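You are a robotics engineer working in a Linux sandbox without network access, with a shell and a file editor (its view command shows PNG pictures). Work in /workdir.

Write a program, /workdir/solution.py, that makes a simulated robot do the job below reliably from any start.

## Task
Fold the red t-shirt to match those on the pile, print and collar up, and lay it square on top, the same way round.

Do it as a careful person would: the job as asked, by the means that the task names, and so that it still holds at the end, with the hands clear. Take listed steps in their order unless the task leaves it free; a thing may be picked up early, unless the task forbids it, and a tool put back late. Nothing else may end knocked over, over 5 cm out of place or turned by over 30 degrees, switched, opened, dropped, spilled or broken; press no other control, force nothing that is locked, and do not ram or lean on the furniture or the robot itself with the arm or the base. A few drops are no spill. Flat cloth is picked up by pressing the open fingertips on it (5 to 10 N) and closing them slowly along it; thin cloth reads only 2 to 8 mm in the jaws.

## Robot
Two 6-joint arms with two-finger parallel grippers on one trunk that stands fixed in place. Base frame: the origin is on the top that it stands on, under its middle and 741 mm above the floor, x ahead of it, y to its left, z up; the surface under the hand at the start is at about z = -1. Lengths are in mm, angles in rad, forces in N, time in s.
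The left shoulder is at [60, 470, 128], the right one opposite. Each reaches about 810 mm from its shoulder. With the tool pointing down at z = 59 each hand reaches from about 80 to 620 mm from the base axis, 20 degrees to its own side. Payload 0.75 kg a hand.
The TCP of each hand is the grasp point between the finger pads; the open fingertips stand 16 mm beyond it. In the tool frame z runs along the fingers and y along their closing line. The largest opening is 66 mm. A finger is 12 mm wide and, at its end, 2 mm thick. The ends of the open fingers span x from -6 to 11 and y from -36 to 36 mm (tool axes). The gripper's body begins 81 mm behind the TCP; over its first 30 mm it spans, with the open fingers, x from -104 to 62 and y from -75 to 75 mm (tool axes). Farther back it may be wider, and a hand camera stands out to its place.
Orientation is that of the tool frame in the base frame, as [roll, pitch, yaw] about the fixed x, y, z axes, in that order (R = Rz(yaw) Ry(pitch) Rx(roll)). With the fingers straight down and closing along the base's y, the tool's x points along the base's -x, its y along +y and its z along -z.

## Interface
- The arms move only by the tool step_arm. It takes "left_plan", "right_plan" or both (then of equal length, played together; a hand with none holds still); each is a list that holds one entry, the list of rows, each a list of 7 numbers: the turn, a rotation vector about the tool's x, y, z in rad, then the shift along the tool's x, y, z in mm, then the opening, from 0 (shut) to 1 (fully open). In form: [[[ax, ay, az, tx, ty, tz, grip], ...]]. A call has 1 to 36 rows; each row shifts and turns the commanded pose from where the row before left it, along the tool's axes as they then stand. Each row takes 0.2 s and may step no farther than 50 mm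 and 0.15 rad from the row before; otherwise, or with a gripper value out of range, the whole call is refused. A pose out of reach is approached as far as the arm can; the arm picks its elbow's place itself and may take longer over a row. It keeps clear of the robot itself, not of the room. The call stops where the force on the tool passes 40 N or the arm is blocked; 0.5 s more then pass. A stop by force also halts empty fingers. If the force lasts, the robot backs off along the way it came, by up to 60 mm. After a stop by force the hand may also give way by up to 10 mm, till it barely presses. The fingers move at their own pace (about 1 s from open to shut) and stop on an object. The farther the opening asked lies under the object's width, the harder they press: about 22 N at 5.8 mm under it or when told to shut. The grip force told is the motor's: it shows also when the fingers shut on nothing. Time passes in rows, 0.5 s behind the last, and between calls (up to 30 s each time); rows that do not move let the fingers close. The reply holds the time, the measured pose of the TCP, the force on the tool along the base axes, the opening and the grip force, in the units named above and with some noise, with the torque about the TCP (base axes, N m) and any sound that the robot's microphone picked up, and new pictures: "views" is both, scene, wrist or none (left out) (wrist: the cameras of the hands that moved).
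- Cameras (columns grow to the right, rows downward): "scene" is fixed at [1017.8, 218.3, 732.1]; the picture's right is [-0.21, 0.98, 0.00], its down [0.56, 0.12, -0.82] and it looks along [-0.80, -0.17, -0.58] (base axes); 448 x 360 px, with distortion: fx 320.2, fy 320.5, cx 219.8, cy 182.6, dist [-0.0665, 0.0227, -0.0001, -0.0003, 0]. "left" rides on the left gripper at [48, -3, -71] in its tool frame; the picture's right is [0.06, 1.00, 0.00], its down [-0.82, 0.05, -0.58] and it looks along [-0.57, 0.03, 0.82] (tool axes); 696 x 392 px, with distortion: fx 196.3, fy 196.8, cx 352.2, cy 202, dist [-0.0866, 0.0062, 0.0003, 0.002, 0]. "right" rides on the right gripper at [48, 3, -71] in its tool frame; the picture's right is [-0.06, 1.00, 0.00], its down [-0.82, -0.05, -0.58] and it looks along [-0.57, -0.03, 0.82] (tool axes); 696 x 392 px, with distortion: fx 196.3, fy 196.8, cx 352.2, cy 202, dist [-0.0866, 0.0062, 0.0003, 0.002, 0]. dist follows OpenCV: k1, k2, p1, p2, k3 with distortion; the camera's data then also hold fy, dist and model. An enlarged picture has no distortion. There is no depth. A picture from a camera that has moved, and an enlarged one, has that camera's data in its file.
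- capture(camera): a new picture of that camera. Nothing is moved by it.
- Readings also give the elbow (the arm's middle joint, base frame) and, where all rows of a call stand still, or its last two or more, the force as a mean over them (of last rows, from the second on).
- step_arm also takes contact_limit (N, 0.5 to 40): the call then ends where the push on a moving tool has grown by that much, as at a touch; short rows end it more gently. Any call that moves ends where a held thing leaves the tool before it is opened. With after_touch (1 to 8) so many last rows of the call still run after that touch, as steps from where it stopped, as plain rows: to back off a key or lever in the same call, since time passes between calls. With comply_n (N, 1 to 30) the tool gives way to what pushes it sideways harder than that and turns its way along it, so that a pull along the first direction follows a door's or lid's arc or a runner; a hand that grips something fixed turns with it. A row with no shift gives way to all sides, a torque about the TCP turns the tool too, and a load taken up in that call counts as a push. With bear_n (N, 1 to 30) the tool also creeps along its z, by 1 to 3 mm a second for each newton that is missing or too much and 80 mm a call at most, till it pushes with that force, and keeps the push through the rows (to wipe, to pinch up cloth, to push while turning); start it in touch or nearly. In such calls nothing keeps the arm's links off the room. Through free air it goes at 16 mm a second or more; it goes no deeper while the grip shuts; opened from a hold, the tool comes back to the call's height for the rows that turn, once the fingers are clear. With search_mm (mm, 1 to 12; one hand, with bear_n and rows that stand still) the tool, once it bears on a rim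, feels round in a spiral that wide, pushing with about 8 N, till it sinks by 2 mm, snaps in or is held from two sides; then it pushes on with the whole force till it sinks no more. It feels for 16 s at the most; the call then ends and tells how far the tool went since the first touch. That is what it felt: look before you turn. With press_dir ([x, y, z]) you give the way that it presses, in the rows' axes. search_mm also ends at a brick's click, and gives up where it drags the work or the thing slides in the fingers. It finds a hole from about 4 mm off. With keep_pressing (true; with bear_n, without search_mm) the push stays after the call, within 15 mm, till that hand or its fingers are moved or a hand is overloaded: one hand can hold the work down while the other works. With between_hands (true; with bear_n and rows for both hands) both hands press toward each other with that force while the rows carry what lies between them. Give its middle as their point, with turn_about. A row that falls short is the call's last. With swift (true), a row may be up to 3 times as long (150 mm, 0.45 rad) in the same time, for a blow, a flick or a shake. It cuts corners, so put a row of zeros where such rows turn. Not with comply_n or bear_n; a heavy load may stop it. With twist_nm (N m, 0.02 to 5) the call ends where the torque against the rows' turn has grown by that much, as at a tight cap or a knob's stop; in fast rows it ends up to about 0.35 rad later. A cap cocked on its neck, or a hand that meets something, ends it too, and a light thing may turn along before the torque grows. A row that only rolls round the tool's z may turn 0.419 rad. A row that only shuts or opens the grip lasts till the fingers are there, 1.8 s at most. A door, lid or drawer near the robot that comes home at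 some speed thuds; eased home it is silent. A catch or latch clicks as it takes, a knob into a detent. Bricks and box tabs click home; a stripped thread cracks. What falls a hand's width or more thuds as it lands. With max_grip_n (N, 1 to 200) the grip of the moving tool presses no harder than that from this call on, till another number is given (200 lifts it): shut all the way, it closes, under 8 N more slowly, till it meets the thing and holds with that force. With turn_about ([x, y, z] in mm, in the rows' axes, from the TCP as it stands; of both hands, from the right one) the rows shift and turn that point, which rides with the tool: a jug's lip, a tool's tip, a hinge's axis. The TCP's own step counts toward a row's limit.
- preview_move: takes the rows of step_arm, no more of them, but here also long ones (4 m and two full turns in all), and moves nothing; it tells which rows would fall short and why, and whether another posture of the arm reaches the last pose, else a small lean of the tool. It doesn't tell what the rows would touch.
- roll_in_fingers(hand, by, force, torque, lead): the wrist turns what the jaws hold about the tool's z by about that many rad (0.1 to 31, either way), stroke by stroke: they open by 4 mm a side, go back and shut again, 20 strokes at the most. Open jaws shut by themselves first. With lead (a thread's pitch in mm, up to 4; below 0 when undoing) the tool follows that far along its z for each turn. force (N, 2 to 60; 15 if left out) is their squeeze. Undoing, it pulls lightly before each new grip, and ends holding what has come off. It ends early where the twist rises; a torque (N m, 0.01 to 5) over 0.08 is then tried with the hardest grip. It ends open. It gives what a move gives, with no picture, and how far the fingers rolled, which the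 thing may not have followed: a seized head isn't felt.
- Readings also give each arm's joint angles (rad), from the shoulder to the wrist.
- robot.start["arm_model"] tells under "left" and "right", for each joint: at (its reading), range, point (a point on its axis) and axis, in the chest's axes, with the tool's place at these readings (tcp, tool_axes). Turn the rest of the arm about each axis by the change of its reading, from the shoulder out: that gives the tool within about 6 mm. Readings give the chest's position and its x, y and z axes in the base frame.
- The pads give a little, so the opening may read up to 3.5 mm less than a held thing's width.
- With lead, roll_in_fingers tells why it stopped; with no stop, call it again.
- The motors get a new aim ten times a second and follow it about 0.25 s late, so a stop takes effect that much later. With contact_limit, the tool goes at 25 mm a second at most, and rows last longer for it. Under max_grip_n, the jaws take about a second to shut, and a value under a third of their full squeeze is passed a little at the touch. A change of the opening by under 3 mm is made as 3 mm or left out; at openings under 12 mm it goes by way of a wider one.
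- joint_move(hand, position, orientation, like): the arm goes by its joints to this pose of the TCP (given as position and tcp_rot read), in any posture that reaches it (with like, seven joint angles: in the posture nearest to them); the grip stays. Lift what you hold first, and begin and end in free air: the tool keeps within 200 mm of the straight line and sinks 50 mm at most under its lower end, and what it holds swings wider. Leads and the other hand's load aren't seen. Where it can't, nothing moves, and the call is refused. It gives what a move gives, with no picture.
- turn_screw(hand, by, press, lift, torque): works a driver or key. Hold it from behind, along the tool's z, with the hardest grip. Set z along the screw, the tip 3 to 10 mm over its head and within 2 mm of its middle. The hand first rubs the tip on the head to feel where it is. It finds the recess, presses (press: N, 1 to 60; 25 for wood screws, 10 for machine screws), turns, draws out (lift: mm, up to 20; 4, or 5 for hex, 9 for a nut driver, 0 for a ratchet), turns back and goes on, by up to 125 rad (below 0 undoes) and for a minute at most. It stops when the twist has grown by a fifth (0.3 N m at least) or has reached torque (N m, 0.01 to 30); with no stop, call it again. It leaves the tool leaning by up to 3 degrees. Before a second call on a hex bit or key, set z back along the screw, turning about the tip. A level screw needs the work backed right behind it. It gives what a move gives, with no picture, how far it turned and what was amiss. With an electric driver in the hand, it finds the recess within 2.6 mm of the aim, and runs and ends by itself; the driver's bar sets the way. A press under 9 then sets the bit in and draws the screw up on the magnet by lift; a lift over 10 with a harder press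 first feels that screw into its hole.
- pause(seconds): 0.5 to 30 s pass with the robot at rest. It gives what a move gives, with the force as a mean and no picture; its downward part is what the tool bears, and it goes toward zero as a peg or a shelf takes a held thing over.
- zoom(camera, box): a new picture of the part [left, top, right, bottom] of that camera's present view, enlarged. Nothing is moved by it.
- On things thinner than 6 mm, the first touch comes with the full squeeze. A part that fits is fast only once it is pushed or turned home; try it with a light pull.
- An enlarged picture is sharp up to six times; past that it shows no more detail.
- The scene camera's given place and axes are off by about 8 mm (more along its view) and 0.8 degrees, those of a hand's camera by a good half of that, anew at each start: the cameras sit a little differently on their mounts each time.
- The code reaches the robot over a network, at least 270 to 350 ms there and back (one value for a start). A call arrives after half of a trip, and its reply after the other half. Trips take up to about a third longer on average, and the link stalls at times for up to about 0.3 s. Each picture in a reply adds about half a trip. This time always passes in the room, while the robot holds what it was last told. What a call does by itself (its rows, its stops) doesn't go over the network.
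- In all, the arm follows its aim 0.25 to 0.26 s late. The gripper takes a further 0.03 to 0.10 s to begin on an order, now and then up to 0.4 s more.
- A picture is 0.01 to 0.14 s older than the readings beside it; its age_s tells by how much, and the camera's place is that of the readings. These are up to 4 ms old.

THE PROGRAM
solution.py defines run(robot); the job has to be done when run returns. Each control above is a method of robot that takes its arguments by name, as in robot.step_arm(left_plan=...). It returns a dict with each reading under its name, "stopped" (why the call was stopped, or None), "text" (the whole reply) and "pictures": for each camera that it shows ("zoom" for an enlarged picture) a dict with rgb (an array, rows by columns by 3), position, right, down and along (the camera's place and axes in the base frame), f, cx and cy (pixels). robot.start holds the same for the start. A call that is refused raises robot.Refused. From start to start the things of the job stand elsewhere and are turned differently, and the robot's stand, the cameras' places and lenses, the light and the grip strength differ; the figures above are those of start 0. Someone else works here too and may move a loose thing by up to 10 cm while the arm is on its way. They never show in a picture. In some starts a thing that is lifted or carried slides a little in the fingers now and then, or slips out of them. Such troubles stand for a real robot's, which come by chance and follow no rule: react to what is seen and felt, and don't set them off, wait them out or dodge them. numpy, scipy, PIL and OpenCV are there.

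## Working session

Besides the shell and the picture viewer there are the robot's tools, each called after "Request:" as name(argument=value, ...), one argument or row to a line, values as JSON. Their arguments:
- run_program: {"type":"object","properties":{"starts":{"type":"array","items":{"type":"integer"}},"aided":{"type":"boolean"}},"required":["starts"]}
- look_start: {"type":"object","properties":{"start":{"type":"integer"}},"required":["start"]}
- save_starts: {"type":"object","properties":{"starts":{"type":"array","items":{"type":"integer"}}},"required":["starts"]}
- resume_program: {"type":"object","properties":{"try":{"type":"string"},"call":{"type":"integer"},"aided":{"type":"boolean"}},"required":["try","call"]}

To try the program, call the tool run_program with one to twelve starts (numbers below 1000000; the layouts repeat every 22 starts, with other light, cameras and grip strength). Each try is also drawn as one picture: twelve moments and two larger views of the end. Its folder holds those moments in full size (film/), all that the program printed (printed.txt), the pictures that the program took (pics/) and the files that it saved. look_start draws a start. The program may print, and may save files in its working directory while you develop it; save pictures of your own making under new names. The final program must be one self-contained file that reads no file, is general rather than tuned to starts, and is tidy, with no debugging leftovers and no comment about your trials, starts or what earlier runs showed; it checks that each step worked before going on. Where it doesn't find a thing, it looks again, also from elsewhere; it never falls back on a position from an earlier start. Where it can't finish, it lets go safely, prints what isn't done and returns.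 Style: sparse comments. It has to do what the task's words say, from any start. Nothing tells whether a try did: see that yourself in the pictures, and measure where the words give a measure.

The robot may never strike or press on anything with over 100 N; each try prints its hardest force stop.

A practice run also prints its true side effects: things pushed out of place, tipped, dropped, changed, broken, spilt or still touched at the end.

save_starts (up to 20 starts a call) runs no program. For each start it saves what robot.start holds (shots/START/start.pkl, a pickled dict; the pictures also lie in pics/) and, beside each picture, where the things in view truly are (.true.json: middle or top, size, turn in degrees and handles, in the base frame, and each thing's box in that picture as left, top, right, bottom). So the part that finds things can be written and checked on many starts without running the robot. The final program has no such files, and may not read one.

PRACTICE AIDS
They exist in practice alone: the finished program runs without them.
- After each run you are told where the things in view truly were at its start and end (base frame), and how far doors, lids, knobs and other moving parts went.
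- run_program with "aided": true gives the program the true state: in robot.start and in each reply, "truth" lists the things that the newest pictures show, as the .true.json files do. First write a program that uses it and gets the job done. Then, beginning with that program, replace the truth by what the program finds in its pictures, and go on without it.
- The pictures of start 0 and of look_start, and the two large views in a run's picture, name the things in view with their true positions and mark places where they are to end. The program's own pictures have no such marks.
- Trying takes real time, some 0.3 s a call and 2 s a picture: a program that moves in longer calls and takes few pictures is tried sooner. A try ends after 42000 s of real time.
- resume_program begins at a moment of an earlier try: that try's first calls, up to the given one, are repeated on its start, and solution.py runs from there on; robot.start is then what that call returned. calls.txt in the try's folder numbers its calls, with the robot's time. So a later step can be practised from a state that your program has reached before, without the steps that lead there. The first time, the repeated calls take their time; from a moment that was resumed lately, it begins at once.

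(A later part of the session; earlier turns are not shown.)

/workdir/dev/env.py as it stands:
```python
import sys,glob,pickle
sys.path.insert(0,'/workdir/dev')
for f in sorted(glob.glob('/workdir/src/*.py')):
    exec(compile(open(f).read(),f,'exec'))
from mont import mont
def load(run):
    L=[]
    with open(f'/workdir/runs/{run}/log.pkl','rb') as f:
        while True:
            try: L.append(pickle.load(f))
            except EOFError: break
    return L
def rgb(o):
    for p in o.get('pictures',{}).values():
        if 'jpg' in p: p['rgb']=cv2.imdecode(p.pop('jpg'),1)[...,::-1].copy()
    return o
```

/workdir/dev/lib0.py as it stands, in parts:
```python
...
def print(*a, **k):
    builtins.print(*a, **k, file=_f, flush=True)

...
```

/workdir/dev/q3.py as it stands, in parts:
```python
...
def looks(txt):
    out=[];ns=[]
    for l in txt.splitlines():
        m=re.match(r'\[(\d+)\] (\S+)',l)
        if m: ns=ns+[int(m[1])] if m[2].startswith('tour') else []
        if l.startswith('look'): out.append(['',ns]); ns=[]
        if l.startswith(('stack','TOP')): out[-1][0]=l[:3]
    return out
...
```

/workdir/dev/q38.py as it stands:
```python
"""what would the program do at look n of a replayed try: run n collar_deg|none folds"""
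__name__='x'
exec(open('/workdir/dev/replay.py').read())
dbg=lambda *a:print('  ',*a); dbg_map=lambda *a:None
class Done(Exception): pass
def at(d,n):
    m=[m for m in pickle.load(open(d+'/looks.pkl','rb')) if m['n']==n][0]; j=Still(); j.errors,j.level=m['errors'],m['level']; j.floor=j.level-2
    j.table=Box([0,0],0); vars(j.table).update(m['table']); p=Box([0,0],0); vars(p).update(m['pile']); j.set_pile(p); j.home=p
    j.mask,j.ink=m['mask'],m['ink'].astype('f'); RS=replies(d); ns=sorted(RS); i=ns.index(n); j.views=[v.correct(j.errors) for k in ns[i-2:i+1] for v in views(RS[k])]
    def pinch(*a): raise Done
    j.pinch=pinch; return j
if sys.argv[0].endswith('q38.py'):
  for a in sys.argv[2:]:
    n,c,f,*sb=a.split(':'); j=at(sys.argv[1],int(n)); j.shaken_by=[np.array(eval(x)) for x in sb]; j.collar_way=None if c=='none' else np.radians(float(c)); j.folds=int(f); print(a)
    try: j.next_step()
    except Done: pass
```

```bash
cd /workdir && cat src/c_work.py
```

```text
# ---------------------------------------------------------------- looking and handling

# Poses of the left hand as x, y, z, yaw and lean; the right hand mirrors them.
SURVEY = [(250, 440, 270, 0, 0), (250, 300, 280, -0.7, 0), (350, 200, 400, 0, 0.6), (330, 150, 190, 0, 0),
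          (330, 150, 190, 1.6, 0), (330, 400, 190, 1.6, 0), (250, 300, 280, 1.05, 0), (490, 320, 190, 0, 0)]
OVERVIEW = [(420, 280, 280, 0, 0), (210, 280, 290, 0, 0), (300, 200, 410, 2.1, 0.6)]
BODY_WIDTH, BODY_LENGTH = 335.0, 465.0
HOVER, BITE, EMPTY = 125.0, 29.0, 0.6


def robot_room(points):
    """How far points lie from the trunk and from the arms' base plates."""
    plates = [Box(SHOULDER[h][:2], 0, 216, 210).distance(points) for h in HANDS]
    return np.min([np.linalg.norm(points, axis=-1) - 60, *plates], axis=0)


class TipGrip:
    """The fingers close across a tip. They lean away from the heap, narrow side to it, and so take nothing else."""

    tilt, leeway, follow, thickness, nudge = 0.0, 0.8, 0.0, (EMPTY, 6.2), 7.0

    def __init__(self, tip, turn):
        self.point, self.outward, self.turn = tip[0] - 14 * tip[1], tip[1], turn
        self.ways = [heading(angle_of(self.outward) + np.pi / 2)]

    def stance(self, way, skew):
        """Where the middle of the jaws comes down, and their opening."""
        return self.point, 0.72

    def dislike(self, yaw, lean):
        return 2 * abs(lean - 0.42) if heading(yaw) @ self.outward < 0 else 1.2 + 2 * abs(lean + 0.5)


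class EdgeGrip:
    """One finger comes down on the point, a bite inside an edge, and the other, a little lower, beside the edge.

    They close along one of the ways, give or take leeway; afterwards the hand turns by turn.
    """

    tilt, turn, follow, thickness, nudge = 0.06, 0.0, 0.0, (EMPTY, 12.0), 7.0

    def __init__(self, point, *ways, bite=BITE, leeway=0.55):
        self.point, self.ways, self.outward, self.bite, self.leeway = point, ways, ways[0], bite, leeway

    def stance(self, way, skew):
        span = (self.bite + 12) / np.cos(skew)
        return self.point + span / 2 * heading(angle_of(way) + skew), span / JAWS

    @staticmethod
    def dislike(yaw, lean):
        return 2 * abs(lean)


class LayerGrip(EdgeGrip):
    """The hand follows as it closes, so the inner finger stays put while the outer one scoops up every layer."""

    tilt, follow, thickness, nudge = 0.2, 17.0, (4.6, 14.0), 10.0


class Bench:
    """The arms, and what they know of the table, the pile and the shirt."""

    def __init__(self, robot):
        self.arms = Arms(robot)
        self.errors, self.level, self.floor = np.zeros(30), -4.0, None
        self.table, self.walled, self.fixed = None, False, STAND_BALLS
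        self.views = self.cloth = self.ink = self.mask = self.pile = self.home = self.moved = None
        self.stacked, self.beneath = False, None
        self.yaws, self.misses, self.trim = {}, {}, dict.fromkeys(HANDS, 0.0)
        self.empty_pinches = []

    def pictures(self):
        return [View(c, self.arms.reply).correct(self.errors) for c in self.arms.reply["pictures"]]

    def tour(self, poses, hands=HANDS):
        views = []
        for x, y, z, yaw, lean in poses:
            points = {h: [x, y * SIDE[h], z] for h in hands}
            self.arms.travel({h: reaching(h, p, yaw * SIDE[h], 1, lean * heading(bearing(h, p))) for h, p in points.items()},
                             views="both" if (x, y, z, yaw, lean) == poses[-1] else "wrist")
            views += self.pictures()
            if (x, y, z, yaw, lean) == OVERVIEW[1]:
                self.arms.resync()
        return views

    def survey(self, ahead):
        """Calibrates arms and cameras, and finds the table, the pile and the shirt."""
        self.errors, self.pile = np.zeros(30), None
        views = self.tour([(x + ahead, y + ahead, *rest) for x, y, *rest in SURVEY] + OVERVIEW)
        self.errors, self.level = calibrate(views)
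        self.arms.set_offsets({"left": self.errors[:6], "right": self.errors[12:18]})
        self.table = find_table(views, self.level)
        if self.table.distance(np.array([BODY_WIDTH + 40, 0])) > 0:
            raise Setback("the table ahead is too short to spread a shirt on")
        self.walled = is_walled(views, self.table, self.level)
        if self.walled:
            self.fixed = np.r_[STAND_BALLS, [[*self.table.place([0, self.table.length / 2 + 10 + 1e5]), 0, 1e5]]]
            dbg("walled")  #D
        dbg_keep("calibration", (self.errors, self.level, vars(self.table)))  #D
        latest = depth_in(cloth_map(views[-7:], self.level + 6)[0]) > 10
        dbg("stale views", [i for i, v in enumerate(views) if is_missing(v, latest, self.level)])  #D
        self.interpret([v for v in views[:-7] if not is_missing(v, latest, self.level)] + views[-7:])
        if not self.mask.any():
            raise Setback("no shirt in view")
        self.home = Box(self.pile.centre, self.pile.angle)
        self.feel_table()

    def feel_table(self):
        """Sets the fingertips gently on a bare spot, to learn at what height each hand reads the table."""
        spots = {}
        for h in HANDS:
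            ring = SHOULDER[h][:2] + np.concatenate([r * heading(np.linspace(-1.5, 1.5, 41)).T for r in (290, 350, 410)])
            handy = 190 - abs(ring[:, 1] * SIDE[h] - 330) / 1.5
            room = np.min([self.room(ring), -sample(depth_in(self.mask), ring), handy], axis=0)
            spots[h] = np.array([*ring[room.argmax()], self.level, 0, 0, 0, 0.6])
        self.arms.travel(self.over(spots, HOVER))
        self.arms.run([{h: shifted(s, (0, 0, 14)) for h, s in spots.items()} | {"step": 25},
                       {h: shifted(s, (0, 0, -12)) for h, s in spots.items()} | {"step": 1.5}], contact_limit=25)
        felt = {h: np.clip(self.arms.measured(h)[2], self.level - 9, self.level + 3) for h in HANDS}
        dbg("felt", {h: round(z - self.level, 1) for h, z in felt.items()})  #D
        self.floor = np.mean(list(felt.values()))
        self.arms.move(self.over(spots, HOVER))

    def look(self, closely_at=None, track_pile=True):
        views = self.tour(OVERVIEW)
        if closely_at is not None:
            x, y = closely_at
            poses = [(max(x + dx, 260), max(abs(y) + dy, 60), 200, 0, 0) for dx, dy in ((-40, -90), (90, 0), (-40, 90))]
            views += self.tour(poses, HANDS[:1] if y > 0 else HANDS[1:])
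        self.interpret(views, track_pile)

    def interpret(self, views, track_pile=True):
        self.views = views
        self.cloth, self.ink = cloth_map(views, self.level + 6)
        if track_pile:
            self.find_pile()
        rest = blobs(morph(self.cloth & (self.pile.distance(GRID) > 12), cv2.MORPH_OPEN, 8), 12000)
        self.mask = rest[0] if rest and not self.stacked else np.zeros_like(self.cloth)
        dbg("look", _n[0], "area", area(self.mask), "pile", self.pile.centre.round(), np.degrees(self.pile.angle).round(), round(self.pile.width), round(self.pile.length), round(self.pile.height - self.level), self.pile.own(self.pile.print).round())  #D
        dbg_map("look", views, self.level + 6, [self.mask], [self.pile, self.table], [t[0] for t in tips(self.mask)] if self.mask.any() else [])  #D

    def find_pile(self):
        known = (self.pile.height, self.pile.angle) if self.pile else ()
        parts = blobs(morph(self.cloth, cv2.MORPH_OPEN, 30), 30000)
        tops = [folded_top(self.views, part, self.level, *known) for part in parts if area(part) < 90000]
        tops = [t for t in tops if t and t.height > self.level + 25
                and area(t.mask ^ (t.distance(GRID) < 0)) < 0.2 * area(t.mask)
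                and (self.pile is None or np.linalg.norm(t.centre - self.pile.centre) < 170)]
        for pile in tops[:1]:
            if self.stacked and self.beneath:
                pile = self.pile.carried_to(Box(pile.place(self.beneath.centre), pile.angle + self.beneath.angle))
            if self.moved == "pile":
                self.home = Box(self.home.centre + pile.centre - self.pile.centre,
                                self.home.angle + pile.angle - self.pile.angle)
            self.set_pile(pile)
        if self.pile is None:
            raise Setback("no pile in view")

    def set_pile(self, pile):
        self.pile = pile
        steps = np.linspace(-0.45, 0.45, 6)
        spots = pile.place(np.array(list(itertools.product(steps * pile.width, steps * pile.length))))
        self.arms.obstacles = np.r_[self.fixed, [[*p, pile.height - 36, 28] for p in spots]]

    def table_room(self, points):
        """How far points lie from the table's edge and the robot."""
        return np.minimum(-self.table.distance(points), robot_room(points))

    def room(self, points):
        return np.minimum(self.table_room(points), self.pile.distance(points) - 20)

    def cramped(self, hand, points):
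        """By how much points lie too near the trunk or a wall, or too far behind the trunk, for a hand."""
        behind = np.where(points[..., 1] * SIDE[hand] > 60, 90, 120) - points[..., 0]
        wall = self.walled * (self.table.own(points)[..., 1] - self.table.length / 2 + 70)
        return np.max([160 - np.linalg.norm(points, axis=-1), behind, wall], axis=0).clip(0)

    def pinches(self, hand, grip):
        """States that set both fingertips down at a grip, as (cost, state, the arm's balls)."""
        ahead = bearing(hand, grip.point)
        ground = self.floor + (self.pile.distance(grip.point) < 0) * (self.pile.height - self.level + 4)
        for (rank, way), turn, lean in itertools.product(enumerate(grip.ways), np.radians(np.arange(0, 360, 15)),
                                                         np.linspace(-0.8, 0.8, 17)):
            skew = wrap(2 * turn) / 2
            if abs(skew) > grip.leeway:
                continue
            yaw = ahead + wrap(angle_of(way) + np.pi / 2 + turn - ahead)
            middle, opening = grip.stance(way, skew)
            state = np.array([*middle, ground, yaw, *lean * heading(yaw) - grip.tilt * heading(angle_of(way) + skew), opening])
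            if inverse(hand, shifted(state, (0, 0, 22)), 1) is None:
                continue
            balls = arm_balls(hand, state, self.arms.obstacles)
            if balls is not None:
                outward = SIDE[hand] * (yaw + grip.turn)
                twist = max(abs(outward + 0.9) - 2.6, 0) + 0.05 * abs(outward - 1.2)
                yield 0.8 * rank + 0.6 * abs(skew) / grip.leeway + grip.dislike(yaw, lean) + twist, state, balls

    def apart(self, wished, least=0.0):
        """States at the wished points that are in reach, with the wrists leaning apart as far as they need to."""
        middle = np.mean([s[:2] for s in wished.values()], axis=0)
        for kept, spread in [*itertools.product((1, 0.5, 0), least + np.arange(0, 0.7, 0.07)), (1, 0)]:
            states = {h: reaching(h, s[:3], s[3], s[6], kept * s[4:6] + spread * unit(middle - s[:2]))
                      for h, s in wished.items()}
            if self.arms.fits(states, 22):
                break
        return states

    def holding(self, points, yaws, lean=(0, 0), spread=0.0, **pace):
        """A stop for shut hands, with heights above the table."""
        return self.apart({h: np.array([*p[:2], min(p[2] + self.floor, 235 + 1.3 * reach(h, p)), yaws[h], *lean, 0])
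                           for h, p in points.items()}, spread) | pace

    def is_futile(self, point):
        return sum(np.linalg.norm(point - spot) < 45 for spot in self.empty_pinches[-6:]) > 1

    def plan(self, grips, *legs, dearest=5.0):
        """The cheapest pinch from which the hands can follow the stops that the legs give for their yaws, or None."""
        if any(self.is_futile(grip.point) for grip in grips.values()):
            return None
        options = [(sum(o[0] for o in choice), {h: o[1] for h, o in zip(grips, choice)})
                   for choice in itertools.product(*(list(self.pinches(h, g)) for h, g in grips.items()))
                   if len(choice) < 2 or gap(choice[0][2], choice[1][2]) > 18]
        idle, tried = {h: self.aside(h) for h in HANDS if h not in grips}, []
        why = []  #D
        for cost, states in sorted(options, key=lambda o: o[0]):
            yaws = {h: s[3] + grips[h].turn for h, s in states.items()}
            if cost > dearest or len(tried) > 40 or tried.count(yaws) > 1:
                continue
            tried.append(yaws)
            try:
                stops = [self.over(states, 25)] + [stop for leg in legs for stop in leg(yaws)]
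                if self.arms.is_free([self.over(states, HOVER)], idle | states) and self.arms.is_free(stops, idle | states):
                    dbg("plan", round(cost, 2), len(why), why[:1], {h: s.round(2).tolist() for h, s in states.items()})  #D
                    return states
                why.append(dbg_why(self.arms, stops, idle | states))  #D
            except Setback as e:  #D
                why.append(str(e))  #D
            except Setback:
                pass
        dbg("no plan", (len(options), [(h, g.point.round().tolist(), len(list(self.pinches(h, g)))) for h, g in grips.items()]), *[f"\n   {np.round(list(y.values()), 1)} {w}" for y, w in zip(tried, why)][::12])  #D
        return None

    @staticmethod
    def aside(hand):
        return reaching(hand, [260, 480 * SIDE[hand], 290], 0, 1)

    def over(self, states, height, opening=None):
        return self.apart({h: shifted(s, (0, 0, height), opening) for h, s in states.items()})

    def check_unmoved(self, views):
        """Neither the shirt nor the pile may be missing where they were last seen, unless that was just looked into."""
        before, self.moved = self.moved, None
        for name, mask, height in (("pile", self.pile.mask, self.pile.height - 6), ("shirt", self.mask, self.level + 6)):
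            if name != before and any(is_missing(v, mask, height) for v in views):
                self.moved = name
                raise Setback(f"the {name} has been moved")

    def close_on(self, states, grips):
        """Presses the open fingertips down, shuts them and lifts them a little. Returns why that ended early, or None."""
        arms = self.arms
        above = {h: shifted(s, (0, 0, np.sin(grips[h].tilt) * s[6] * JAWS / 2 + 14)) for h, s in states.items()}
        arms.move(self.over(states, 45), above | {"step": 16})
        down = {}
        for h, s in above.items():
            # The arm is softer the farther it reaches, so there the aim lies deeper.
            depth = (np.interp(reach(h, s), [180, 270, 400, 500, 600, 800], [-1.5, 1.7, 3.8, 5.9, 8.5, 15])
                     - 4 * min(abs(s[4:6] @ heading(s[3])), 0.35) - np.clip(arms.lag(h)[2], -4, 1))
            down[h] = shifted(s, (*0.7 * arms.lag(h)[:2].clip(-8, 8), -14 - depth))
        why = arms.run([{h: shifted(s, (0, 0, self.trim[h])) for h, s in down.items()} | {"rows": 5}])
        self.misses |= {h: (arms.measured(h) - s)[:2] for h, s in states.items()}
        pushes = {h: 45 if why and f"{h} hand" in why else arms.reply[h + "_force"][2] for h in states}
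        eased = {h: shifted(down[h], (0, 0, 0.15 * (push - 16))) for h, push in pushes.items() if push > 23}
        down |= eased
        scooping = any(grips[h].follow for h in states)
        for again in (why or eased, True, True):
            shut = {h: shifted(s, (*-grips[h].follow * grips[h].outward, self.trim[h] - 3 * scooping), 0)
                    for h, s in down.items()}
            rest = [{"rows": 4 if scooping else 6}] if scooping or again else []
            why = arms.run([shut | {"rows": 6 if scooping else 1}, *rest, self.over(shut, 30)])
            if why is None or "force" not in why:
                break
            for h in down:
                self.trim[h] += 1.5 * (f"{h} hand" in why)
        for h in down:
            if arms.width(h) < EMPTY:
                self.trim[h] = max(self.trim[h] - 1, -2)
        return why

    def pinch(self, states, grips):
        """Takes hold of the cloth. A hand that gets too much or too little tries once more, farther out or in."""
        arms = self.arms
        arms.travel({h: self.aside(h) for h in HANDS} | self.over(states, HOVER), views="wrist")
        dbg_map("hover", self.pictures(), self.level + 6, [self.mask], [s[:2] + np.outer([-1, 1], 33 * s[6] * heading(s[3] + np.pi / 2)) for s in states.values()])  #D
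        self.check_unmoved(self.pictures())
        self.yaws = {h: s[3] + grips[h].turn for h, s in states.items()}
        why = self.close_on(states, grips)
        excess = {h: np.sign(arms.width(h) - np.clip(arms.width(h), *grips[h].thickness)) for h in states}
        shifts = {h: grips[h].nudge * excess[h] * grips[h].outward for h in states if excess[h]}
        if shifts:
            dbg("REGRIP", excess)  #D
            arms.move({h: shifted(arms.state[h], (0, 0, -10)) for h in shifts},
                      {h: shifted(states[h], (0, 0, 14)) for h in shifts} | {"rows": 4})
            why = self.close_on({h: shifted(states[h], (*shift, 0)) for h, shift in shifts.items()}, grips)
            self.misses |= {h: self.misses[h] + shift for h, shift in shifts.items()}
        self.empty_pinches += [grips[h].point for h in states if arms.width(h) < EMPTY]
        self.check_held(why)
        self.empty_pinches = []

    def check_held(self, why):
        for h in self.yaws:
            if not EMPTY < self.arms.width(h) < 15:
                raise Setback(f"the {h} hand does not hold the cloth")
        if why:
            raise Setback(f"a move ended early: {why}")

    def carry(self, *stops, **options):
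        self.check_held(self.arms.run([*stops, {"rows": 3}], **options))

    def let_go(self, brush=None, narrow=()):
        """Opens the fingers, brushes the edge between them flat, and draws them out along their length."""
        states, stops = {h: self.arms.state[h] for h in self.yaws}, []
        brush = brush or dict.fromkeys(states, (0, 0))
        for shift, pace in ((lambda h, s: (0, 0, 15 * abs(tool_axes(s)[2, 1])), {}), (lambda h, s: 0, {"rows": 2}),
                            (lambda h, s: (*brush[h], 8 if h in narrow else 12), {"step": 16}),
                            (lambda h, s: -40 * tool_axes(s)[:, 2], {"step": 20}), (lambda h, s: (0, 0, HOVER - 40), {})):
            states = self.apart({h: drawn_in(h, shifted(s, shift(h, s), 0.22 if h in narrow and len(stops) < 3 else 0.45))
                                 for h, s in states.items()})
            stops.append(states | pace)
        self.arms.run(stops)
        self.yaws = {}

    def put_down(self):
        """After a setback: lowers what is still held onto the free middle of the table, and lets go."""
        states = {h: self.arms.state[h] for h in self.yaws}
        held = [s for h, s in states.items() if self.arms.width(h) > EMPTY and s[2] > self.floor + 80]
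        with contextlib.suppress(Setback):
            if held:
                shift = [300, -80 * np.sign(self.pile.centre[1])] - np.mean(held, axis=0)[:2]
                middle = np.mean(list(states.values()), axis=0)[:2]
                goals = {h: drawn_in(h, shifted(s, (*shift + 0.15 * (middle - s[:2]), 0)), 700) for h, s in states.items()}
                descent = [{h: (max(s[0], 220), s[1], max(share * (s[2] - self.floor), 30)) for h, s in goals.items()}
                           for share in (0.8, 0)]
                self.arms.run([self.holding(points, {h: s[3] for h, s in states.items()}, step=30) for points in descent])
            if states:
                self.let_go()
        shut = {h: shifted(self.arms.state[h], opening=0.6) for h in HANDS if self.arms.width(h) < 20}
        if shut:
            self.arms.run([shut])
        self.yaws = {}
```

```bash
cd /workdir && time python3 dev/q38.py runs/053_start2298 44:none:0 101:none:0 2>&1 | cut -c1-200 | head -70; python3 - <<'E'
import pickle,numpy as np
L=pickle.load(open('runs/053_start2298/looks.pkl','rb'))
print([m['n'] for m in L]); print(L[0]['table'],L[0]['level']); print({k:v for k,v in L[0]['pile'].items() if k!='mask'})
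E
```

```text
44:none:0
   pairs [(93, [350.0, 58.0], [230.0, -195.0]), (-1, [350.0, 58.0], [298.0, -155.0]), (-10, [355.0, -55.0], [230.0, -195.0])]
   shake_out [ 97.5 -67.5] -0.0 86 255
   no plan (32131, [('left', [345.0, 45.0], 173), ('right', [226.0, -182.0], 198)]) 
   [-1.6  1.6] stop 10 ['left hit'] {'left': [387.5, 150.0, 9.5, -1.6, 0.0, 0.0], 'right': [387.5, -285.0, 9.5, 1.6, 0.0, 0.0]} 
   [-1.6  1. ] stop 10 ['left hit'] {'left': [387.5, 150.0, 9.5, -1.6, 0.0, 0.0], 'right': [387.5, -285.0, 9.5, 1.0, 0.0, 0.0]} 
   [-1.6  2.1] stop 10 ['left hit'] {'left': [387.5, 150.0, 9.5, -1.6, 0.0, 0.0], 'right': [387.5, -285.0, 9.5, 2.1, 0.0, 0.0]} 
   [-2.4  1.6] stop 10 ['left hit'] {'left': [387.5, 150.0, 9.5, -2.4, 0.0, 0.0], 'right': [387.5, -285.0, 9.5, 1.6, 0.0, 0.0]}
   draw_in [ 230. -195.] [ 320. -210.]
   plan 0.2 0 [] {'right': [226.17, -181.53, -2.55, 1.85, -0.11, 0.38, 0.72]}
101:none:0
   pairs [(75, [220.0, 108.0], [282.0, -212.0]), (50, [220.0, 108.0], [360.0, -168.0]), (1, [325.0, 52.0], [282.0, -212.0])]
   shake_out [ 97.5 -67.5] -0.0 87 300
   no plan (11794, [('left', [226.0, 95.0], 67), ('right', [286.0, -199.0], 189)]) 
   [-1.8  1.6] stop 10 ['left hit'] {'left': [387.5, 150.0, 9.5, -1.8, 0.0, 0.0], 'right': [387.5, -285.0, 9.5, 1.6, 0.0, 0.0]} 
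   [-2.1  1.3] stop 10 ['left hit'] {'left': [387.5, 150.0, 9.5, -2.1, 0.0, 0.0], 'right': [387.5, -285.0, 9.5, 1.3, 0.0, 0.0]} 
   [-2.1  1. ] stop 10 ['left hit'] {'left': [387.5, 150.0, 9.5, -2.1, 0.0, 0.0], 'right': [387.5, -285.0, 9.5, 1.0, 0.0, 0.0]} 
   [-1.6  2.4] stop 10 ['left hit'] {'left': [387.5, 150.0, 9.5, -1.6, 0.0, 0.0], 'right': [387.5, -285.0, 9.5, 2.4, 0.0, 0.0]}
   draw_in [ 282.5 -212.5] [ 340. -230.]
   draw_in [220.  107.5] [340.  70.]
   plan 0.81 0 [] {'left': [226.44, 95.07, -2.55, -1.35, 0.04, -0.2, 0.72]}
[14, 27, 44, 56, 68, 79, 90, 101, 111, 121, 131, 141, 151, 161, 171, 180, 190, 199, 208, 217, 226, 235, 244, 253, 264, 267, 278, 281, 292, 295, 306, 309, 320, 323, 334, 337, 348, 351, 362, 368]
{'centre': array([186.86060862,  38.26699554]), 'angle': np.float64(0.017453292519943295), 'width': np.int64(1490), 'length': np.int64(475), 'up': array([0.9998477 , 0.01745241]), 'across': array([ 0.01745241, -0.9998477 ])} -0.5493330420472854
{'centre': array([161.64934677, 228.10405883]), 'angle': np.float64(-2.9432584316822794), 'width': np.float64(207.00712727014138), 'length': np.float64(225.65978209337365), 'up': array([-0.98039616, -0.19703648]), 'across': array([-0.19703648,  0.98039616]), 'height': np.float64(35.45066695795271), 'print': array([219.56432193, 238.77851711]), 'print_way': np.float64(-2.9432584316822794)}
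real	0m13.767s
user	0m13.543s
sys	0m0.238s
```

```bash
cd /workdir && cat src/a_arm.py; grep -n "def dbg_why" -A22 src/z_dbg.py; sed -n 1,60p dev/replay.py
```

```text
"""Spread a crumpled t-shirt, fold it like those on the pile and lay it on top of them.

Lengths are in mm and angles in rad, in the base frame. A hand's state is the array
[x, y, z, yaw, lean x, lean y, opening] of its fingertips: they point down, turned by yaw, then tipped toward lean.
"""
import contextlib
import itertools

import cv2
import numpy as np
from scipy import ndimage
from scipy.optimize import minimize
from scipy.spatial.transform import Rotation
from scipy.stats import theilslopes

HANDS = ("left", "right")
SIDE = {"left": 1, "right": -1}
SHOULDER = {h: np.array([60.0, 470.0 * SIDE[h], 128.0]) for h in HANDS}
UPPER_ARM, FOREARM, HAND, CRANK = 305.9, 300.0, 216.0, 0.196
STRETCHED = 598.0
JOINT_MIN = np.array([-3.0, -1.75, 0.08, -2.9, 0.2, -2.98])
JOINT_MAX = np.array([3.0, 1.2, 3.05, 2.9, 2.14, 2.98])
FINGERTIP, JAWS = 16.0, 66.0
DOWN = np.diag([-1.0, 1.0, -1.0])
HAND_BALLS = np.array([[0, 25, -26, 16], [0, -25, -26, 16], [0, 35, -71, 28], [0, -35, -71, 28],
                       [0, 50, -116, 32], [0, -50, -116, 32], [36, 0, -116, 30], [-72, 0, -121, 38],
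                       [0, 0, -166, 45], [0, 0, -216, 42]], float)
STAND_BALLS = np.array([[0, 0, 20, 58]] + [[0, 0, z, 40 if z < 130 else 25] for z in range(70, 900, 30)]
                       + [[x, y * side, 15, 35] for side in (1, -1) for along in range(0, 170, 24)
                          for x, y in ((140 - along, 387), (140, 387 + along))], float)


class Setback(Exception):
    """A step did not work, and the shirt has to be looked at again."""


def wrap(angle):
    return (angle + np.pi) % (2 * np.pi) - np.pi


def heading(angle):
    return np.array([np.cos(angle), np.sin(angle)])


def angle_of(v):
    return np.arctan2(v[1], v[0])


def unit(v):
    return v / max(np.linalg.norm(v), 1e-9)


def rot_y(a):
    return np.array([[np.cos(a), 0, np.sin(a)], [0, 1, 0], [-np.sin(a), 0, np.cos(a)]])


def rot_z(a):
    return np.array([[np.cos(a), -np.sin(a), 0], [np.sin(a), np.cos(a), 0], [0, 0, 1]])


# ---------------------------------------------------------------- arm geometry

def lean_matrix(lean):
    turn = rot_z(angle_of(lean))
    return turn @ rot_y(-np.hypot(*lean)) @ turn.T


def tool_axes(state):
    return lean_matrix(state[4:6]) @ rot_z(state[3]) @ DOWN


def bearing(hand, point):
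    return angle_of(np.asarray(point[:2]) - SHOULDER[hand][:2])


def reach(hand, points):
    return np.linalg.norm(np.asarray(points)[..., :2] - SHOULDER[hand][:2], axis=-1)


def sag(hand, point):
    """How much lower than elsewhere an outstretched hand hangs."""
    return np.interp(reach(hand, point), [480, 640], [0, 4])


def state_of(hand, point, axes, opening):
    lean = unit(axes[:2, 2]) * np.arccos(np.clip(-axes[2, 2], -1, 1))
    ahead = bearing(hand, point)
    yaw = ahead + wrap(angle_of((lean_matrix(lean).T @ axes @ DOWN)[:, 0]) - ahead)
    return np.array([*point, yaw, *lean, opening])


def forward(hand, q):
    """A point on each joint's axis, those axes, the fingertips and the tool's axes."""
    waist = rot_z(q[0])
    fore = waist @ rot_y(q[1] + q[2])
    tool = fore @ rot_z(q[3]) @ rot_y(q[4])
    elbow = SHOULDER[hand] + UPPER_ARM * (waist @ rot_y(q[1] + CRANK))[:, 2]
    wrist = elbow + FOREARM * fore[:, 2]
    points = np.array([SHOULDER[hand], SHOULDER[hand], elbow, wrist, wrist, wrist])
    axes = np.array([waist[:, 2], waist[:, 1], waist[:, 1], fore[:, 2], tool[:, 1], tool[:, 2]])
    return points, axes, wrist + HAND * tool[:, 2], tool @ rot_z(q[5])


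def inverse(hand, state, spare=0.0):
    """Joint angles for a state, or None. With spare = 1 they keep a little way from all limits."""
    tool = tool_axes(state)
    wrist = state[:3] - HAND * tool[:, 2] - SHOULDER[hand]
    span = np.linalg.norm(wrist)
    if not 90 < span < STRETCHED - 8 * spare or np.hypot(*wrist[:2]) < 50:
        return None
    line = np.arccos(wrist[2] / span)
    upper = line - np.arccos((UPPER_ARM ** 2 + span ** 2 - FOREARM ** 2) / (2 * UPPER_ARM * span))
    fore = line + np.arccos((FOREARM ** 2 + span ** 2 - UPPER_ARM ** 2) / (2 * FOREARM * span))
    m = (rot_z(angle_of(wrist)) @ rot_y(fore)).T @ tool
    q = np.array([angle_of(wrist), upper - CRANK, fore - upper + CRANK, angle_of(m[:, 2]),
                  np.arccos(np.clip(m[2, 2], -1, 1)), np.arctan2(m[2, 1], -m[2, 0])])
    return q if np.all((q > JOINT_MIN + 0.04 * spare) & (q < JOINT_MAX - 0.04 * spare)) else None


def reaching(hand, point, yaw, opening, lean=(0, 0)):
    """The state at a point that leans as wished, and to or from the shoulder only as far as the arm needs."""
    ahead = bearing(hand, point)
    for away, roll in itertools.product(sorted(np.arange(-15, 45) * 0.04, key=abs), (2.8, 2.6, 2.4)):
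        state = np.array([*point, ahead + np.clip(yaw - ahead, -roll, roll), *(lean + away * heading(ahead)), opening])
        if inverse(hand, state, 1) is not None:
            return state
    raise Setback(f"the {hand} hand cannot reach {np.round(point)}")


def shifted(state, by=(0, 0, 0), opening=None):
    return np.array([*(state[:3] + by), *state[3:6], state[6] if opening is None else opening])


def drawn_in(hand, state, farthest=775.0):
    away = state[:3] - SHOULDER[hand]
    return shifted(state, -unit(away) * max(np.linalg.norm(away) - farthest, 0))


def gap(a, b):
    return (np.linalg.norm(a[:, None, :3] - b[:, :3], axis=2) - a[:, None, 3] - b[:, 3]).min()


def arm_balls(hand, state, obstacles):
    """Balls that cover the hand and forearm, or None if they are out of reach or touch something."""
    q = inverse(hand, state)
    if q is None:
        return None
    joints = forward(hand, q)[0]
    tool = HAND_BALLS.copy()
    tool[:4, 1] += np.sign(tool[:4, 1]) * JAWS / 2 * max(state[6] - 0.62, 0)
    tool[:, :3] = state[:3] + tool[:, :3] @ tool_axes(state).T
    balls = np.r_[tool, np.c_[np.linspace(joints[2], joints[3], 8)[:-1], np.full(7, 38)]]
    own = np.r_[np.c_[np.linspace(joints[1], joints[2], 6), [55, 35, 30, 30, 30, 35]],
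                [[*SHOULDER[hand][:2] - [10, 0], 25, 125]]]
    clear = min(gap(balls, obstacles), gap(tool, own), (tool[4:, 2] - tool[4:, 3]).min())
    return balls if clear > 5 else None


def joint_readings(hand, reply):
    mirror = -SIDE[hand]
    return np.delete(reply[hand + "_joint angles"], 2) * [mirror, 1, 1, mirror, 1, mirror]


def read_pose(hand, reply):
    axes = Rotation.from_euler("xyz", reply[hand + "_tcp_rot"]).as_matrix()
    return reply[hand + "_position"] + FINGERTIP * axes[:, 2], axes


def joint_effect(hand, q, point):
    """Shift of a point on the tool, and turn of the tool, for a small turn of each joint (6 x 6)."""
    points, axes = forward(hand, q)[:2]
    return np.c_[np.cross(axes, point - points), axes].T


class Arms:
    """Moves the hands through true states, allowing for the joints' zero offsets."""

    def __init__(self, robot):
        self.robot = robot
        self.reply = robot.start
        self.offsets = {h: np.zeros(6) for h in HANDS}
        self.obstacles = STAND_BALLS
        self.aim, self.state = {}, {}
        for h in HANDS:
            self.restart(h, min(self.width(h) / JAWS, 1.0))

    def width(self, hand):
        return self.reply[hand + "_gripper_width"]

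    def true_state(self, hand, pose, opening):
        error = joint_effect(hand, joint_readings(hand, self.reply), pose[0]) @ self.offsets[hand]
        return state_of(hand, pose[0] + error[:3], Rotation.from_rotvec(error[3:]).as_matrix() @ pose[1], opening)

    def measured(self, hand):
        return self.true_state(hand, read_pose(hand, self.reply), self.state[hand][6])

    def lag(self, hand):
        return (self.state[hand] - self.measured(hand))[:3]

    def restart(self, hand, opening):
        self.aim[hand] = read_pose(hand, self.reply)
        self.state[hand] = self.true_state(hand, self.aim[hand], opening)

    def resync(self):
        """Where a free, lightly loaded hand rests far from its aim, a stop has left the robot with another aim."""
        for h in HANDS:
            (point, axes), (aim_point, aim_axes) = read_pose(h, self.reply), self.aim[h]
            if np.linalg.norm(point - aim_point) > 8 or Rotation.from_matrix(axes.T @ aim_axes).magnitude() > 0.04:
                dbg("RESYNC", h, point - aim_point)  #D
                self.restart(h, self.state[h][6])

    def set_offsets(self, offsets):
        self.offsets = offsets
        self.state = {h: self.true_state(h, self.aim[h], self.state[h][6]) for h in HANDS}

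    def divide(self, stops, start, step, turn):
        rows = [dict(start or self.state)]
        for stop in stops:
            first = rows[-1]
            change = {h: stop.get(h, first[h]) - first[h] for h in HANDS}
            need = [max(np.linalg.norm(d[:3]) / stop.get("step", step), self.swing(first[h], d) / turn)
                    for h, d in change.items()]
            count = max(int(np.ceil(max(need))), stop.get("rows", 1))
            rows += [{h: first[h] + change[h] * (i + 1) / count for h in HANDS} for i in range(count)]
        return rows[1:]

    def path(self, stops, start=None):
        """States of both hands, row by row. A stop may give its own "step" or its least number of "rows"."""
        rows = [{h: s if inverse(h, s) is not None else reaching(h, s[:3], s[3], s[6], s[4:6]) for h, s in row.items()}
                for row in self.divide(stops, start, 46.0, 0.135)]
        return self.divide(rows, start, 46.5, 0.14)

    @staticmethod
    def swing(state, change):
        axes = np.array([tool_axes(state + change * k) for k in np.linspace(0, 1, 7)])
        return 6 * Rotation.from_matrix(axes[:-1].transpose(0, 2, 1) @ axes[1:]).magnitude().max()

    def fits(self, states, apart=12):
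        balls = [arm_balls(h, states[h], self.obstacles) for h in HANDS if h in states]
        return all(b is not None for b in balls) and (len(balls) < 2 or gap(*balls) > apart)

    def is_free(self, stops, start=None):
        try:
            return all(self.fits(stop) for stop in stops) and all(self.fits(row) for row in self.path(stops, start))
        except Setback:
            return False

    def command(self, hand, state):
        q = inverse(hand, state)
        error = joint_effect(hand, joint_readings(hand, self.reply) if q is None else q, state[:3]) @ self.offsets[hand]
        return state[:3] - error[:3], Rotation.from_rotvec(-error[3:]).as_matrix() @ tool_axes(state)

    def encode(self, rows, hands):
        """The robot's plans for states that follow one another, and the poses in which they end."""
        plans, aim = {h + "_plan": [[]] for h in hands}, dict(self.aim)
        for row, h in itertools.product(rows, hands):
            (p0, r0), (p1, r1) = aim[h], self.command(h, row[h])
            shift = r0.T @ (p1 - p0 - FINGERTIP * (r1 - r0)[:, 2])
            numbers = [*Rotation.from_matrix(r0.T @ r1).as_rotvec(), *shift, np.clip(row[h][6], 0, 1)]
            plans[h + "_plan"][0].append([float(n) for n in numbers])
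            aim[h] = p1, r1
        return plans, aim

    def would_fall_short(self, stops):
        plans = self.encode(self.path(stops)[:36], [h for h in HANDS if h in stops[0]])[0]
        return "fall short" in self.robot.preview_move(**plans)["text"]

    def run(self, stops, **options):
        """Plays the stops, and returns why the robot ended them early, or None."""
        hands = [h for h in HANDS if any(h in stop for stop in stops)]
        rows = self.path(stops)
        while rows:
            now, rows = rows[:36], rows[36:]
            plans, aim = self.encode(now, hands)
            try:
                self.reply = self.robot.step_arm(**plans, **options | ({"views": "none"} if rows else {}))
            except self.robot.Refused as refusal:
                finer = self.divide(now + rows, None, 25, 0.07)
                if len(finer) == len(now + rows):
                    return f"refused: {refusal}"
                rows = finer
                continue
            self.aim, self.state = aim, dict(now[-1])
            dbg_move(self, hands, len(now))  #D
            why = self.reply["stopped"] or ("out of reach" if "out of reach" in self.reply["text"] else None)
            if why:
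                for h in hands:
                    self.restart(h, min(self.width(h) / JAWS, 1.0) if self.width(h) > 18 else 0.0)
                return why
        return None

    def move(self, *stops, **options):
        why = self.run(stops, **options)
        if why:
            raise Setback(f"a move ended early: {why}")

    def travel(self, goal, **options):
        """Takes empty hands to their goals by the first of a few simple routes that is free."""
        single = [{h: s} for h, s in goal.items()]
        back = {h: reaching(h, [300, 330 * SIDE[h], 260], s[3], s[6]) for h, s in goal.items()}
        routes = [[goal], single, single[::-1]] + [[{**goal, h: s}, goal] for h, s in back.items()] + [[back, goal]]
        self.move(*next((r for r in routes if self.is_free(r)), routes[-1]), **options)


26:def dbg_why(arms, stops, start):
27-    for i, stop in enumerate(stops):
28-        for row in arms.path([stop], start=start):
29-            if not arms.fits(row):
30-                bad = [h + (" ik" if inverse(h, row[h]) is None else " hit") for h in HANDS if arm_balls(h, row[h], arms.obstacles) is None]
31-                return f"stop {i} {bad or 'each other'} " + str({h: row[h].round(1).tolist()[:6] for h in HANDS})
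32-        start = row
33-    return "hover"
34-
35-
36-def truth(name="red t-shirt"):
37-    for n, what, kw, o in _log[::-1]:
38-        for x in o.get("truth", []):
39-            if x["name"] == name:
40-                return x
41-
42-
43-def mosaic(views, height):
44-    acc, ws = np.zeros(GRID.shape[:2] + (3,)), np.zeros(GRID.shape[:2])
45-    for v in views:
46-        rgb, clear, one, steep = v.from_above(height, v.data["rgb"], v.clear, np.ones_like(v.grey))
47-        w = ((clear > .99) + 1e-4 * (one > .99)) * np.clip(steep, 0, 1) ** 14
48-        acc += rgb * w[..., None]; ws += w
"""python3 dev/replay.py runs/NNN_* : top views of a try of the final build, from its saved pictures"""
exec(open('/workdir/dev/env.py').read())
import json
dbg=lambda *a:None
o=load('031_start1996')[0][3]; MOUNT={}
for h in HANDS:
    p=o['pictures'][h]; R=Rotation.from_euler('xyz',o[h+'_tcp_rot']).as_matrix()
    MOUNT[h]=R.T@(np.array(p['position'])-o[h+'_position']),R.T@np.stack([p[k] for k in('right','down','along')],1)
def replies(d):
    out={}
    for f in sorted(glob.glob(d+'/pics/*.png')):
        n,c=os.path.basename(f)[:-4].split('_'); p=json.load(open(f[:-3]+'json')); p['file']=f; r=out.setdefault(int(n),{'pictures':{}}); r['pictures'][c]=p
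        if c in HANDS:
            R=Rotation.from_matrix(np.stack([p[k] for k in('right','down','along')],1)@MOUNT[c][1].T); t=p['position']-R.apply(MOUNT[c][0])
            q=inverse(c,state_of(c,t+16*R.as_matrix()[:,2],R.as_matrix(),1),-3); q=np.ones(6) if q is None else q; m=-SIDE[c]
            r|={c+'_position':t,c+'_tcp_rot':R.as_euler('xyz'),c+'_gripper_width':66,c+'_joint angles':np.insert(q*[m,1,1,m,1,m],2,0)}
    return out
def views(r):
    for p in r['pictures'].values(): p['rgb']=cv2.imread(p['file'])[...,::-1].copy()
    return [View(c,r) for c in r['pictures']]
class Still(Job):
    def __init__(s):
        class R: start=o
        super().__init__(R)
if __name__=='__main__':
  for d in sys.argv[1:]:
    RS=replies(d); ns=sorted(RS); j=Still(); V=[v for n in ns[1:12] for v in views(RS[n])]
    j.errors,j.level=calibrate(V); j.table=find_table(V,j.level); j.interpret(V); log=[]; keep=[]
    for i,n in enumerate(ns):
        P=RS[n]['pictures']
        if len(P)==3 and abs(P['left']['position'][2]-508)<40 and abs(P['right']['position'][2]-508)<40 and abs(P['left']['position'][1]-196)<50:
            close=ns[i+1:i+4] if [len(RS[k]['pictures']) for k in ns[i+1:i+4]]==[1,1,2] else []
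            V=[v.correct(j.errors) for k in ns[i-2:i+1]+close for v in views(RS[k])]; cloth=cloth_map(V,j.level+6)[0]
            pushed=len(RS[ns[i-3]]['pictures'])==3 and i>14
            done=close and not pushed
            if done and j.stacked: j.pile.height=low_h
            low_h=j.pile.height if done else locals().get('low_h')
            if pushed and close:
                c=[GRID[b].mean(0) for b in blobs(morph(cloth,cv2.MORPH_OPEN,30),30000)]; c=max(c,key=lambda c:c[1]*j.pile.centre[1]); j.pile=j.pile.carried_to(Box(c,j.pile.angle))
            if not close: j.stacked=False
            j.interpret(V,not done); pile=j.pile
            if done:
                top=folded_top(V,j.cloth&(pile.distance(GRID)<80),j.level,angle=pile.angle); j.stacked=True
                low,high=np.percentile(pile.own(GRID[top.mask]),[.3,99.7],axis=0); beyond=np.array([-low,high])-[pile.width/2,pile.length/2]
                cv2.imwrite(f'{d}/m{n:03d}_end.jpg',dbg_map('',V,pile.height+20,[],[pile]))
                T=f'TOP {pile.own(top.centre).round()} {top.width:.0f} {top.length:.0f} {np.degrees(wrap(top.angle-pile.angle)):.0f} {top.height-j.level:.0f} {(pile.own(top.print)-pile.own(pile.print)).round()} {beyond.T.ravel().round()}'
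                pile.height,j.beneath=top.height,Box(top.own(pile.centre),pile.angle-top.angle)
            cv2.imwrite(f'{d}/m{n:03d}_look.jpg',dbg_map('',V,j.level+6,[j.mask],[j.pile,j.table]))
            log+=[f'look {n} area {area(j.mask)} pile {pile.centre.round()} {np.degrees(pile.angle):.0f} {pile.width:.0f} {pile.length:.0f}']+([T] if done else [])
            keep.append(dict(n=n,mask=j.mask,ink=j.ink.astype(np.float16),pile=dict(vars(j.pile)),table=vars(j.table),level=j.level,errors=j.errors))
    open(d+'/verbose.txt','w').write('\n'.join(log)+'\n'); pickle.dump(keep,open(d+'/looks.pkl','wb'))
```

```bash
cd /workdir && ls runs/053_start2298 | head; ls runs/053_start2298/film | head -20; cat dev/stands.py | head -40; cat dev/all6.sh; cat dev/t6.py
```

```text
calls.txt
film
film.png
looks.pkl
m014_look.jpg
m027_look.jpg
m044_look.jpg
m056_look.jpg
m068_look.jpg
m079_look.jpg
00_0s.png
01_90s.png
02_153s.png
03_287s.png
04_500s.png
05_633s.png
06_810s.png
07_924s.png
08_1061s.png
09_1197s.png
10_1237s.png
11_1265s.png
import json,glob,collections,pickle,numpy as np
T=collections.defaultdict(lambda:collections.defaultdict(list))
def add(s,things):
    P=[t for t in things if 'fold' in t['name']]; S=[t for t in things if t['name']=='red t-shirt']
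    if not P or not S: return
    p=max(P,key=lambda t:t['centre'][2]); v=np.array(p['centre'][:2]+S[0]['centre'][:2])
    for k in T[s%22]:
        if abs(np.array(k)-v).max()<22: break
    else: k=tuple(map(int,v))
    if s not in T[s%22][k]: T[s%22][k].append(s)
for f in glob.glob('shots/*/pics/000_scene.true.json'): add(int(f.split('/')[1]),json.load(open(f))['things'])
for d in glob.glob('runs/*/log.pkl'):
    try: add(int(d.split('start')[1].split('/')[0]),pickle.load(open(d,'rb'))[3]['truth'])
    except Exception as e: pass
for k in sorted(T): print(k,*[f'{p}x{len(v)}:{max(v)}'.replace(' ','') for p,v in T[k].items()])
cd /workdir; python3 dev/t6.py 110 111 113 114 116 117 119 121 2>&1 | cut -c1-250 > /tmp/o1 & python3 dev/t6.py 122 123 128 129 14 16 5 61 2>&1 | cut -c1-250 > /tmp/o2; wait; cat /tmp/o1 /tmp/o2
"""plan all steps on ideal shapes"""
exec(open('/workdir/dev/env.py').read()); exec(open('/workdir/dev/fake.py').read())
C=pickle.load(open('/workdir/dev/cache.pkl','rb'))
dbg_move=lambda *a:None; dbg_map=lambda *a:None
Job.check_unmoved=lambda *a:None
def box(d):
    b=Box([0,0],0); b.print=np.zeros(2); vars(b).update(d); return b
def poly(P):
    m=np.zeros(GRID.shape[:2],np.uint8); cv2.fillPoly(m,[np.round((np.array(P)-CORNER)/CELL)[:,::-1].astype(np.int32)],1); return m>0
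last=[None]; _dbg=dbg
LANES=[]
def dbg(*a):
    if a[0] in('shake_out','spread_out','turn_over','fold_in_half'): LANES.append(a if a[0]!='turn_over' else (a[0],)+a[2:])
    if a[0]=='shove': last[0]=a[4],np.radians(a[5])
    if a[0]=='no plan' and len(a)>2 or '-v' in sys.argv: _dbg(*a)
def moved(j,at=None):
    p=Box(*last[0],j.pile.width,j.pile.length); p.height=j.pile.height; p.mask=j.pile.mask; p.print=p.centre; j.set_pile(p); R.append('push')
Job.look=moved
class NoView:
    ink=cloth=clear=None
    def from_above(self,h,*l): return [np.zeros(GRID.shape[:2],np.float32)]*(len(l)+1)
Job.pictures=lambda j:[NoView()]
for k,c in C.items():
    if [a for a in sys.argv[1:] if a!='-v'] and k not in sys.argv[1:]: continue
    t=time.time()
    j=Job(Fake(c['start'])); j.level=j.floor=c['level']; j.table=box(c['table']); j.walled=c['pile']['centre'][1]<0; j.views=[]; j.fixed=np.r_[STAND_BALLS,[[*j.table.place([0,j.table.length/2+10+1e5]),0,1e5]]] if c['pile']['centre'][1]<0 else STAND_BALLS; j.set_pile(box(c['pile'])); j.mask=c['mask']; j.ink=0*j.mask; j.home=Box(j.pile.centre,j.pile.angle)
    far=lambda a: flank_of(j.mask,fit_box(j.mask,a),-side); R=[]; ok=lambda n,v: R.append(n if v else n.upper()+'-FAILS')
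    side=SIDE[j.hands[0]]; LANES.clear()
    j.clear_folding_place(); ok('shake',j.shake_out(c['pair'],False))
    l=LANES[0]; l=Flank(l[1],np.radians(l[2]),side)
    j.mask=poly(l.place([(-172,0),(172,0),(172,215),(245,300),(225,320),(-225,320),(-245,300),(-172,215)]))
    ok('spread',any(j.spread_out(f) for f in flanks(j.mask,j.mask&False)))
    l=LANES[-1]; n=l[3]; l=Flank(l[1],np.radians(l[2]),side)
    H=np.array([(62,0),(225,85),(200,165),(160,160),(172,n)]); m=poly(l.place(np.r_[H,H[::-1]*[-1,1]]))
    for name,ink in (('turnUP',1),('turnDOWN',0)):
        j.mask=m; j.ink=ink*1.0*(poly(l.place([[-80,110],[80,110],[80,140],[-80,140]]))|poly(l.place([[-80,160],[80,160],[80,190],[-80,190]]))); F=[far(l.angle+np.pi)]
        j.clear_folding_place(); ok(name,F and j.turn_over(F[0]))
    g=j.folding_place(); g=Flank(g.place([30,0]),g.angle,g.handed); j.mask=poly(g.place([[-30,0],[-30,412],[-110,465],[-235,465],[-435,338],[-383,258],[-345,290],[-345,0]])); j.ink=1.0*poly(g.place([[-252,280],[-92,280],[-92,350],[-252,350]]))
    ok('again',j.turn_over(far(g.angle)))
    g=j.folding_place(); g=Flank(g.place([70,0]),g.angle,g.handed)
    j.mask=poly(g.place([[-75,0],[-75,442],[-110,465],[-235,465],[-435,338],[-383,258],[-345,290],[-345,0]]))
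    ok('side',j.fold_side(far(g.angle)))
    j.mask=poly(g.place([[-70,0],[-70,440],[-110,465],[-235,465],[-275,440],[-275,0]]))
    j.ink=0*j.ink; ok('unstrip',j.turn_over(far(g.angle)))
    ok('half',any(j.fold_in_half(fit_box(j.mask,side*np.pi/2),hs,0) for hs in (j.hands,)))
    e=LANES[-1][-2]-70
    j.mask=poly(g.place([[-70,e],[-70,e+240],[-275,e+240],[-275,e]]))
    j.collar_way=g.angle+np.pi; ok('unpack',any(j.shake_out(p,True) for p in j.tip_pairs()[:2]))
    j.shove_until(j.awkwardness,30)
    P,PA,AW=j.pile.centre,j.pile.angle,j.awkwardness(j.pile)
    ok('stack',j.stack(fit_box(j.mask,-side*np.pi/2)))
    pile=j.pile; ways = {h: SIDE[h] * np.sign(pile.across[1]) for h in HANDS}
    ok('off',j.shake_out({h: (pile.place([way * (pile.width / 2 - 30), pile.length / 2 - 40]), unit(way * pile.across + pile.up)) for h, way in ways.items()},True))
    j.mask=j.mask&False; j.stacked=True
    j.put_pile_back()
    print('#####',k,j.home.centre.round(),*[(l[1].round().astype(int).tolist(),*map(int,l[2:5 if l[0][1] in 'pu' else 4])) for l in LANES[:3]],e+55,round(reach(j.hands[0],g.place([-87,e+50]))),*R,P.round(),round(np.degrees(PA)),round(AW),round(j.misplacement(j.pile)),j.arms.reply['t'],round(time.time()-t),flush=True)
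```

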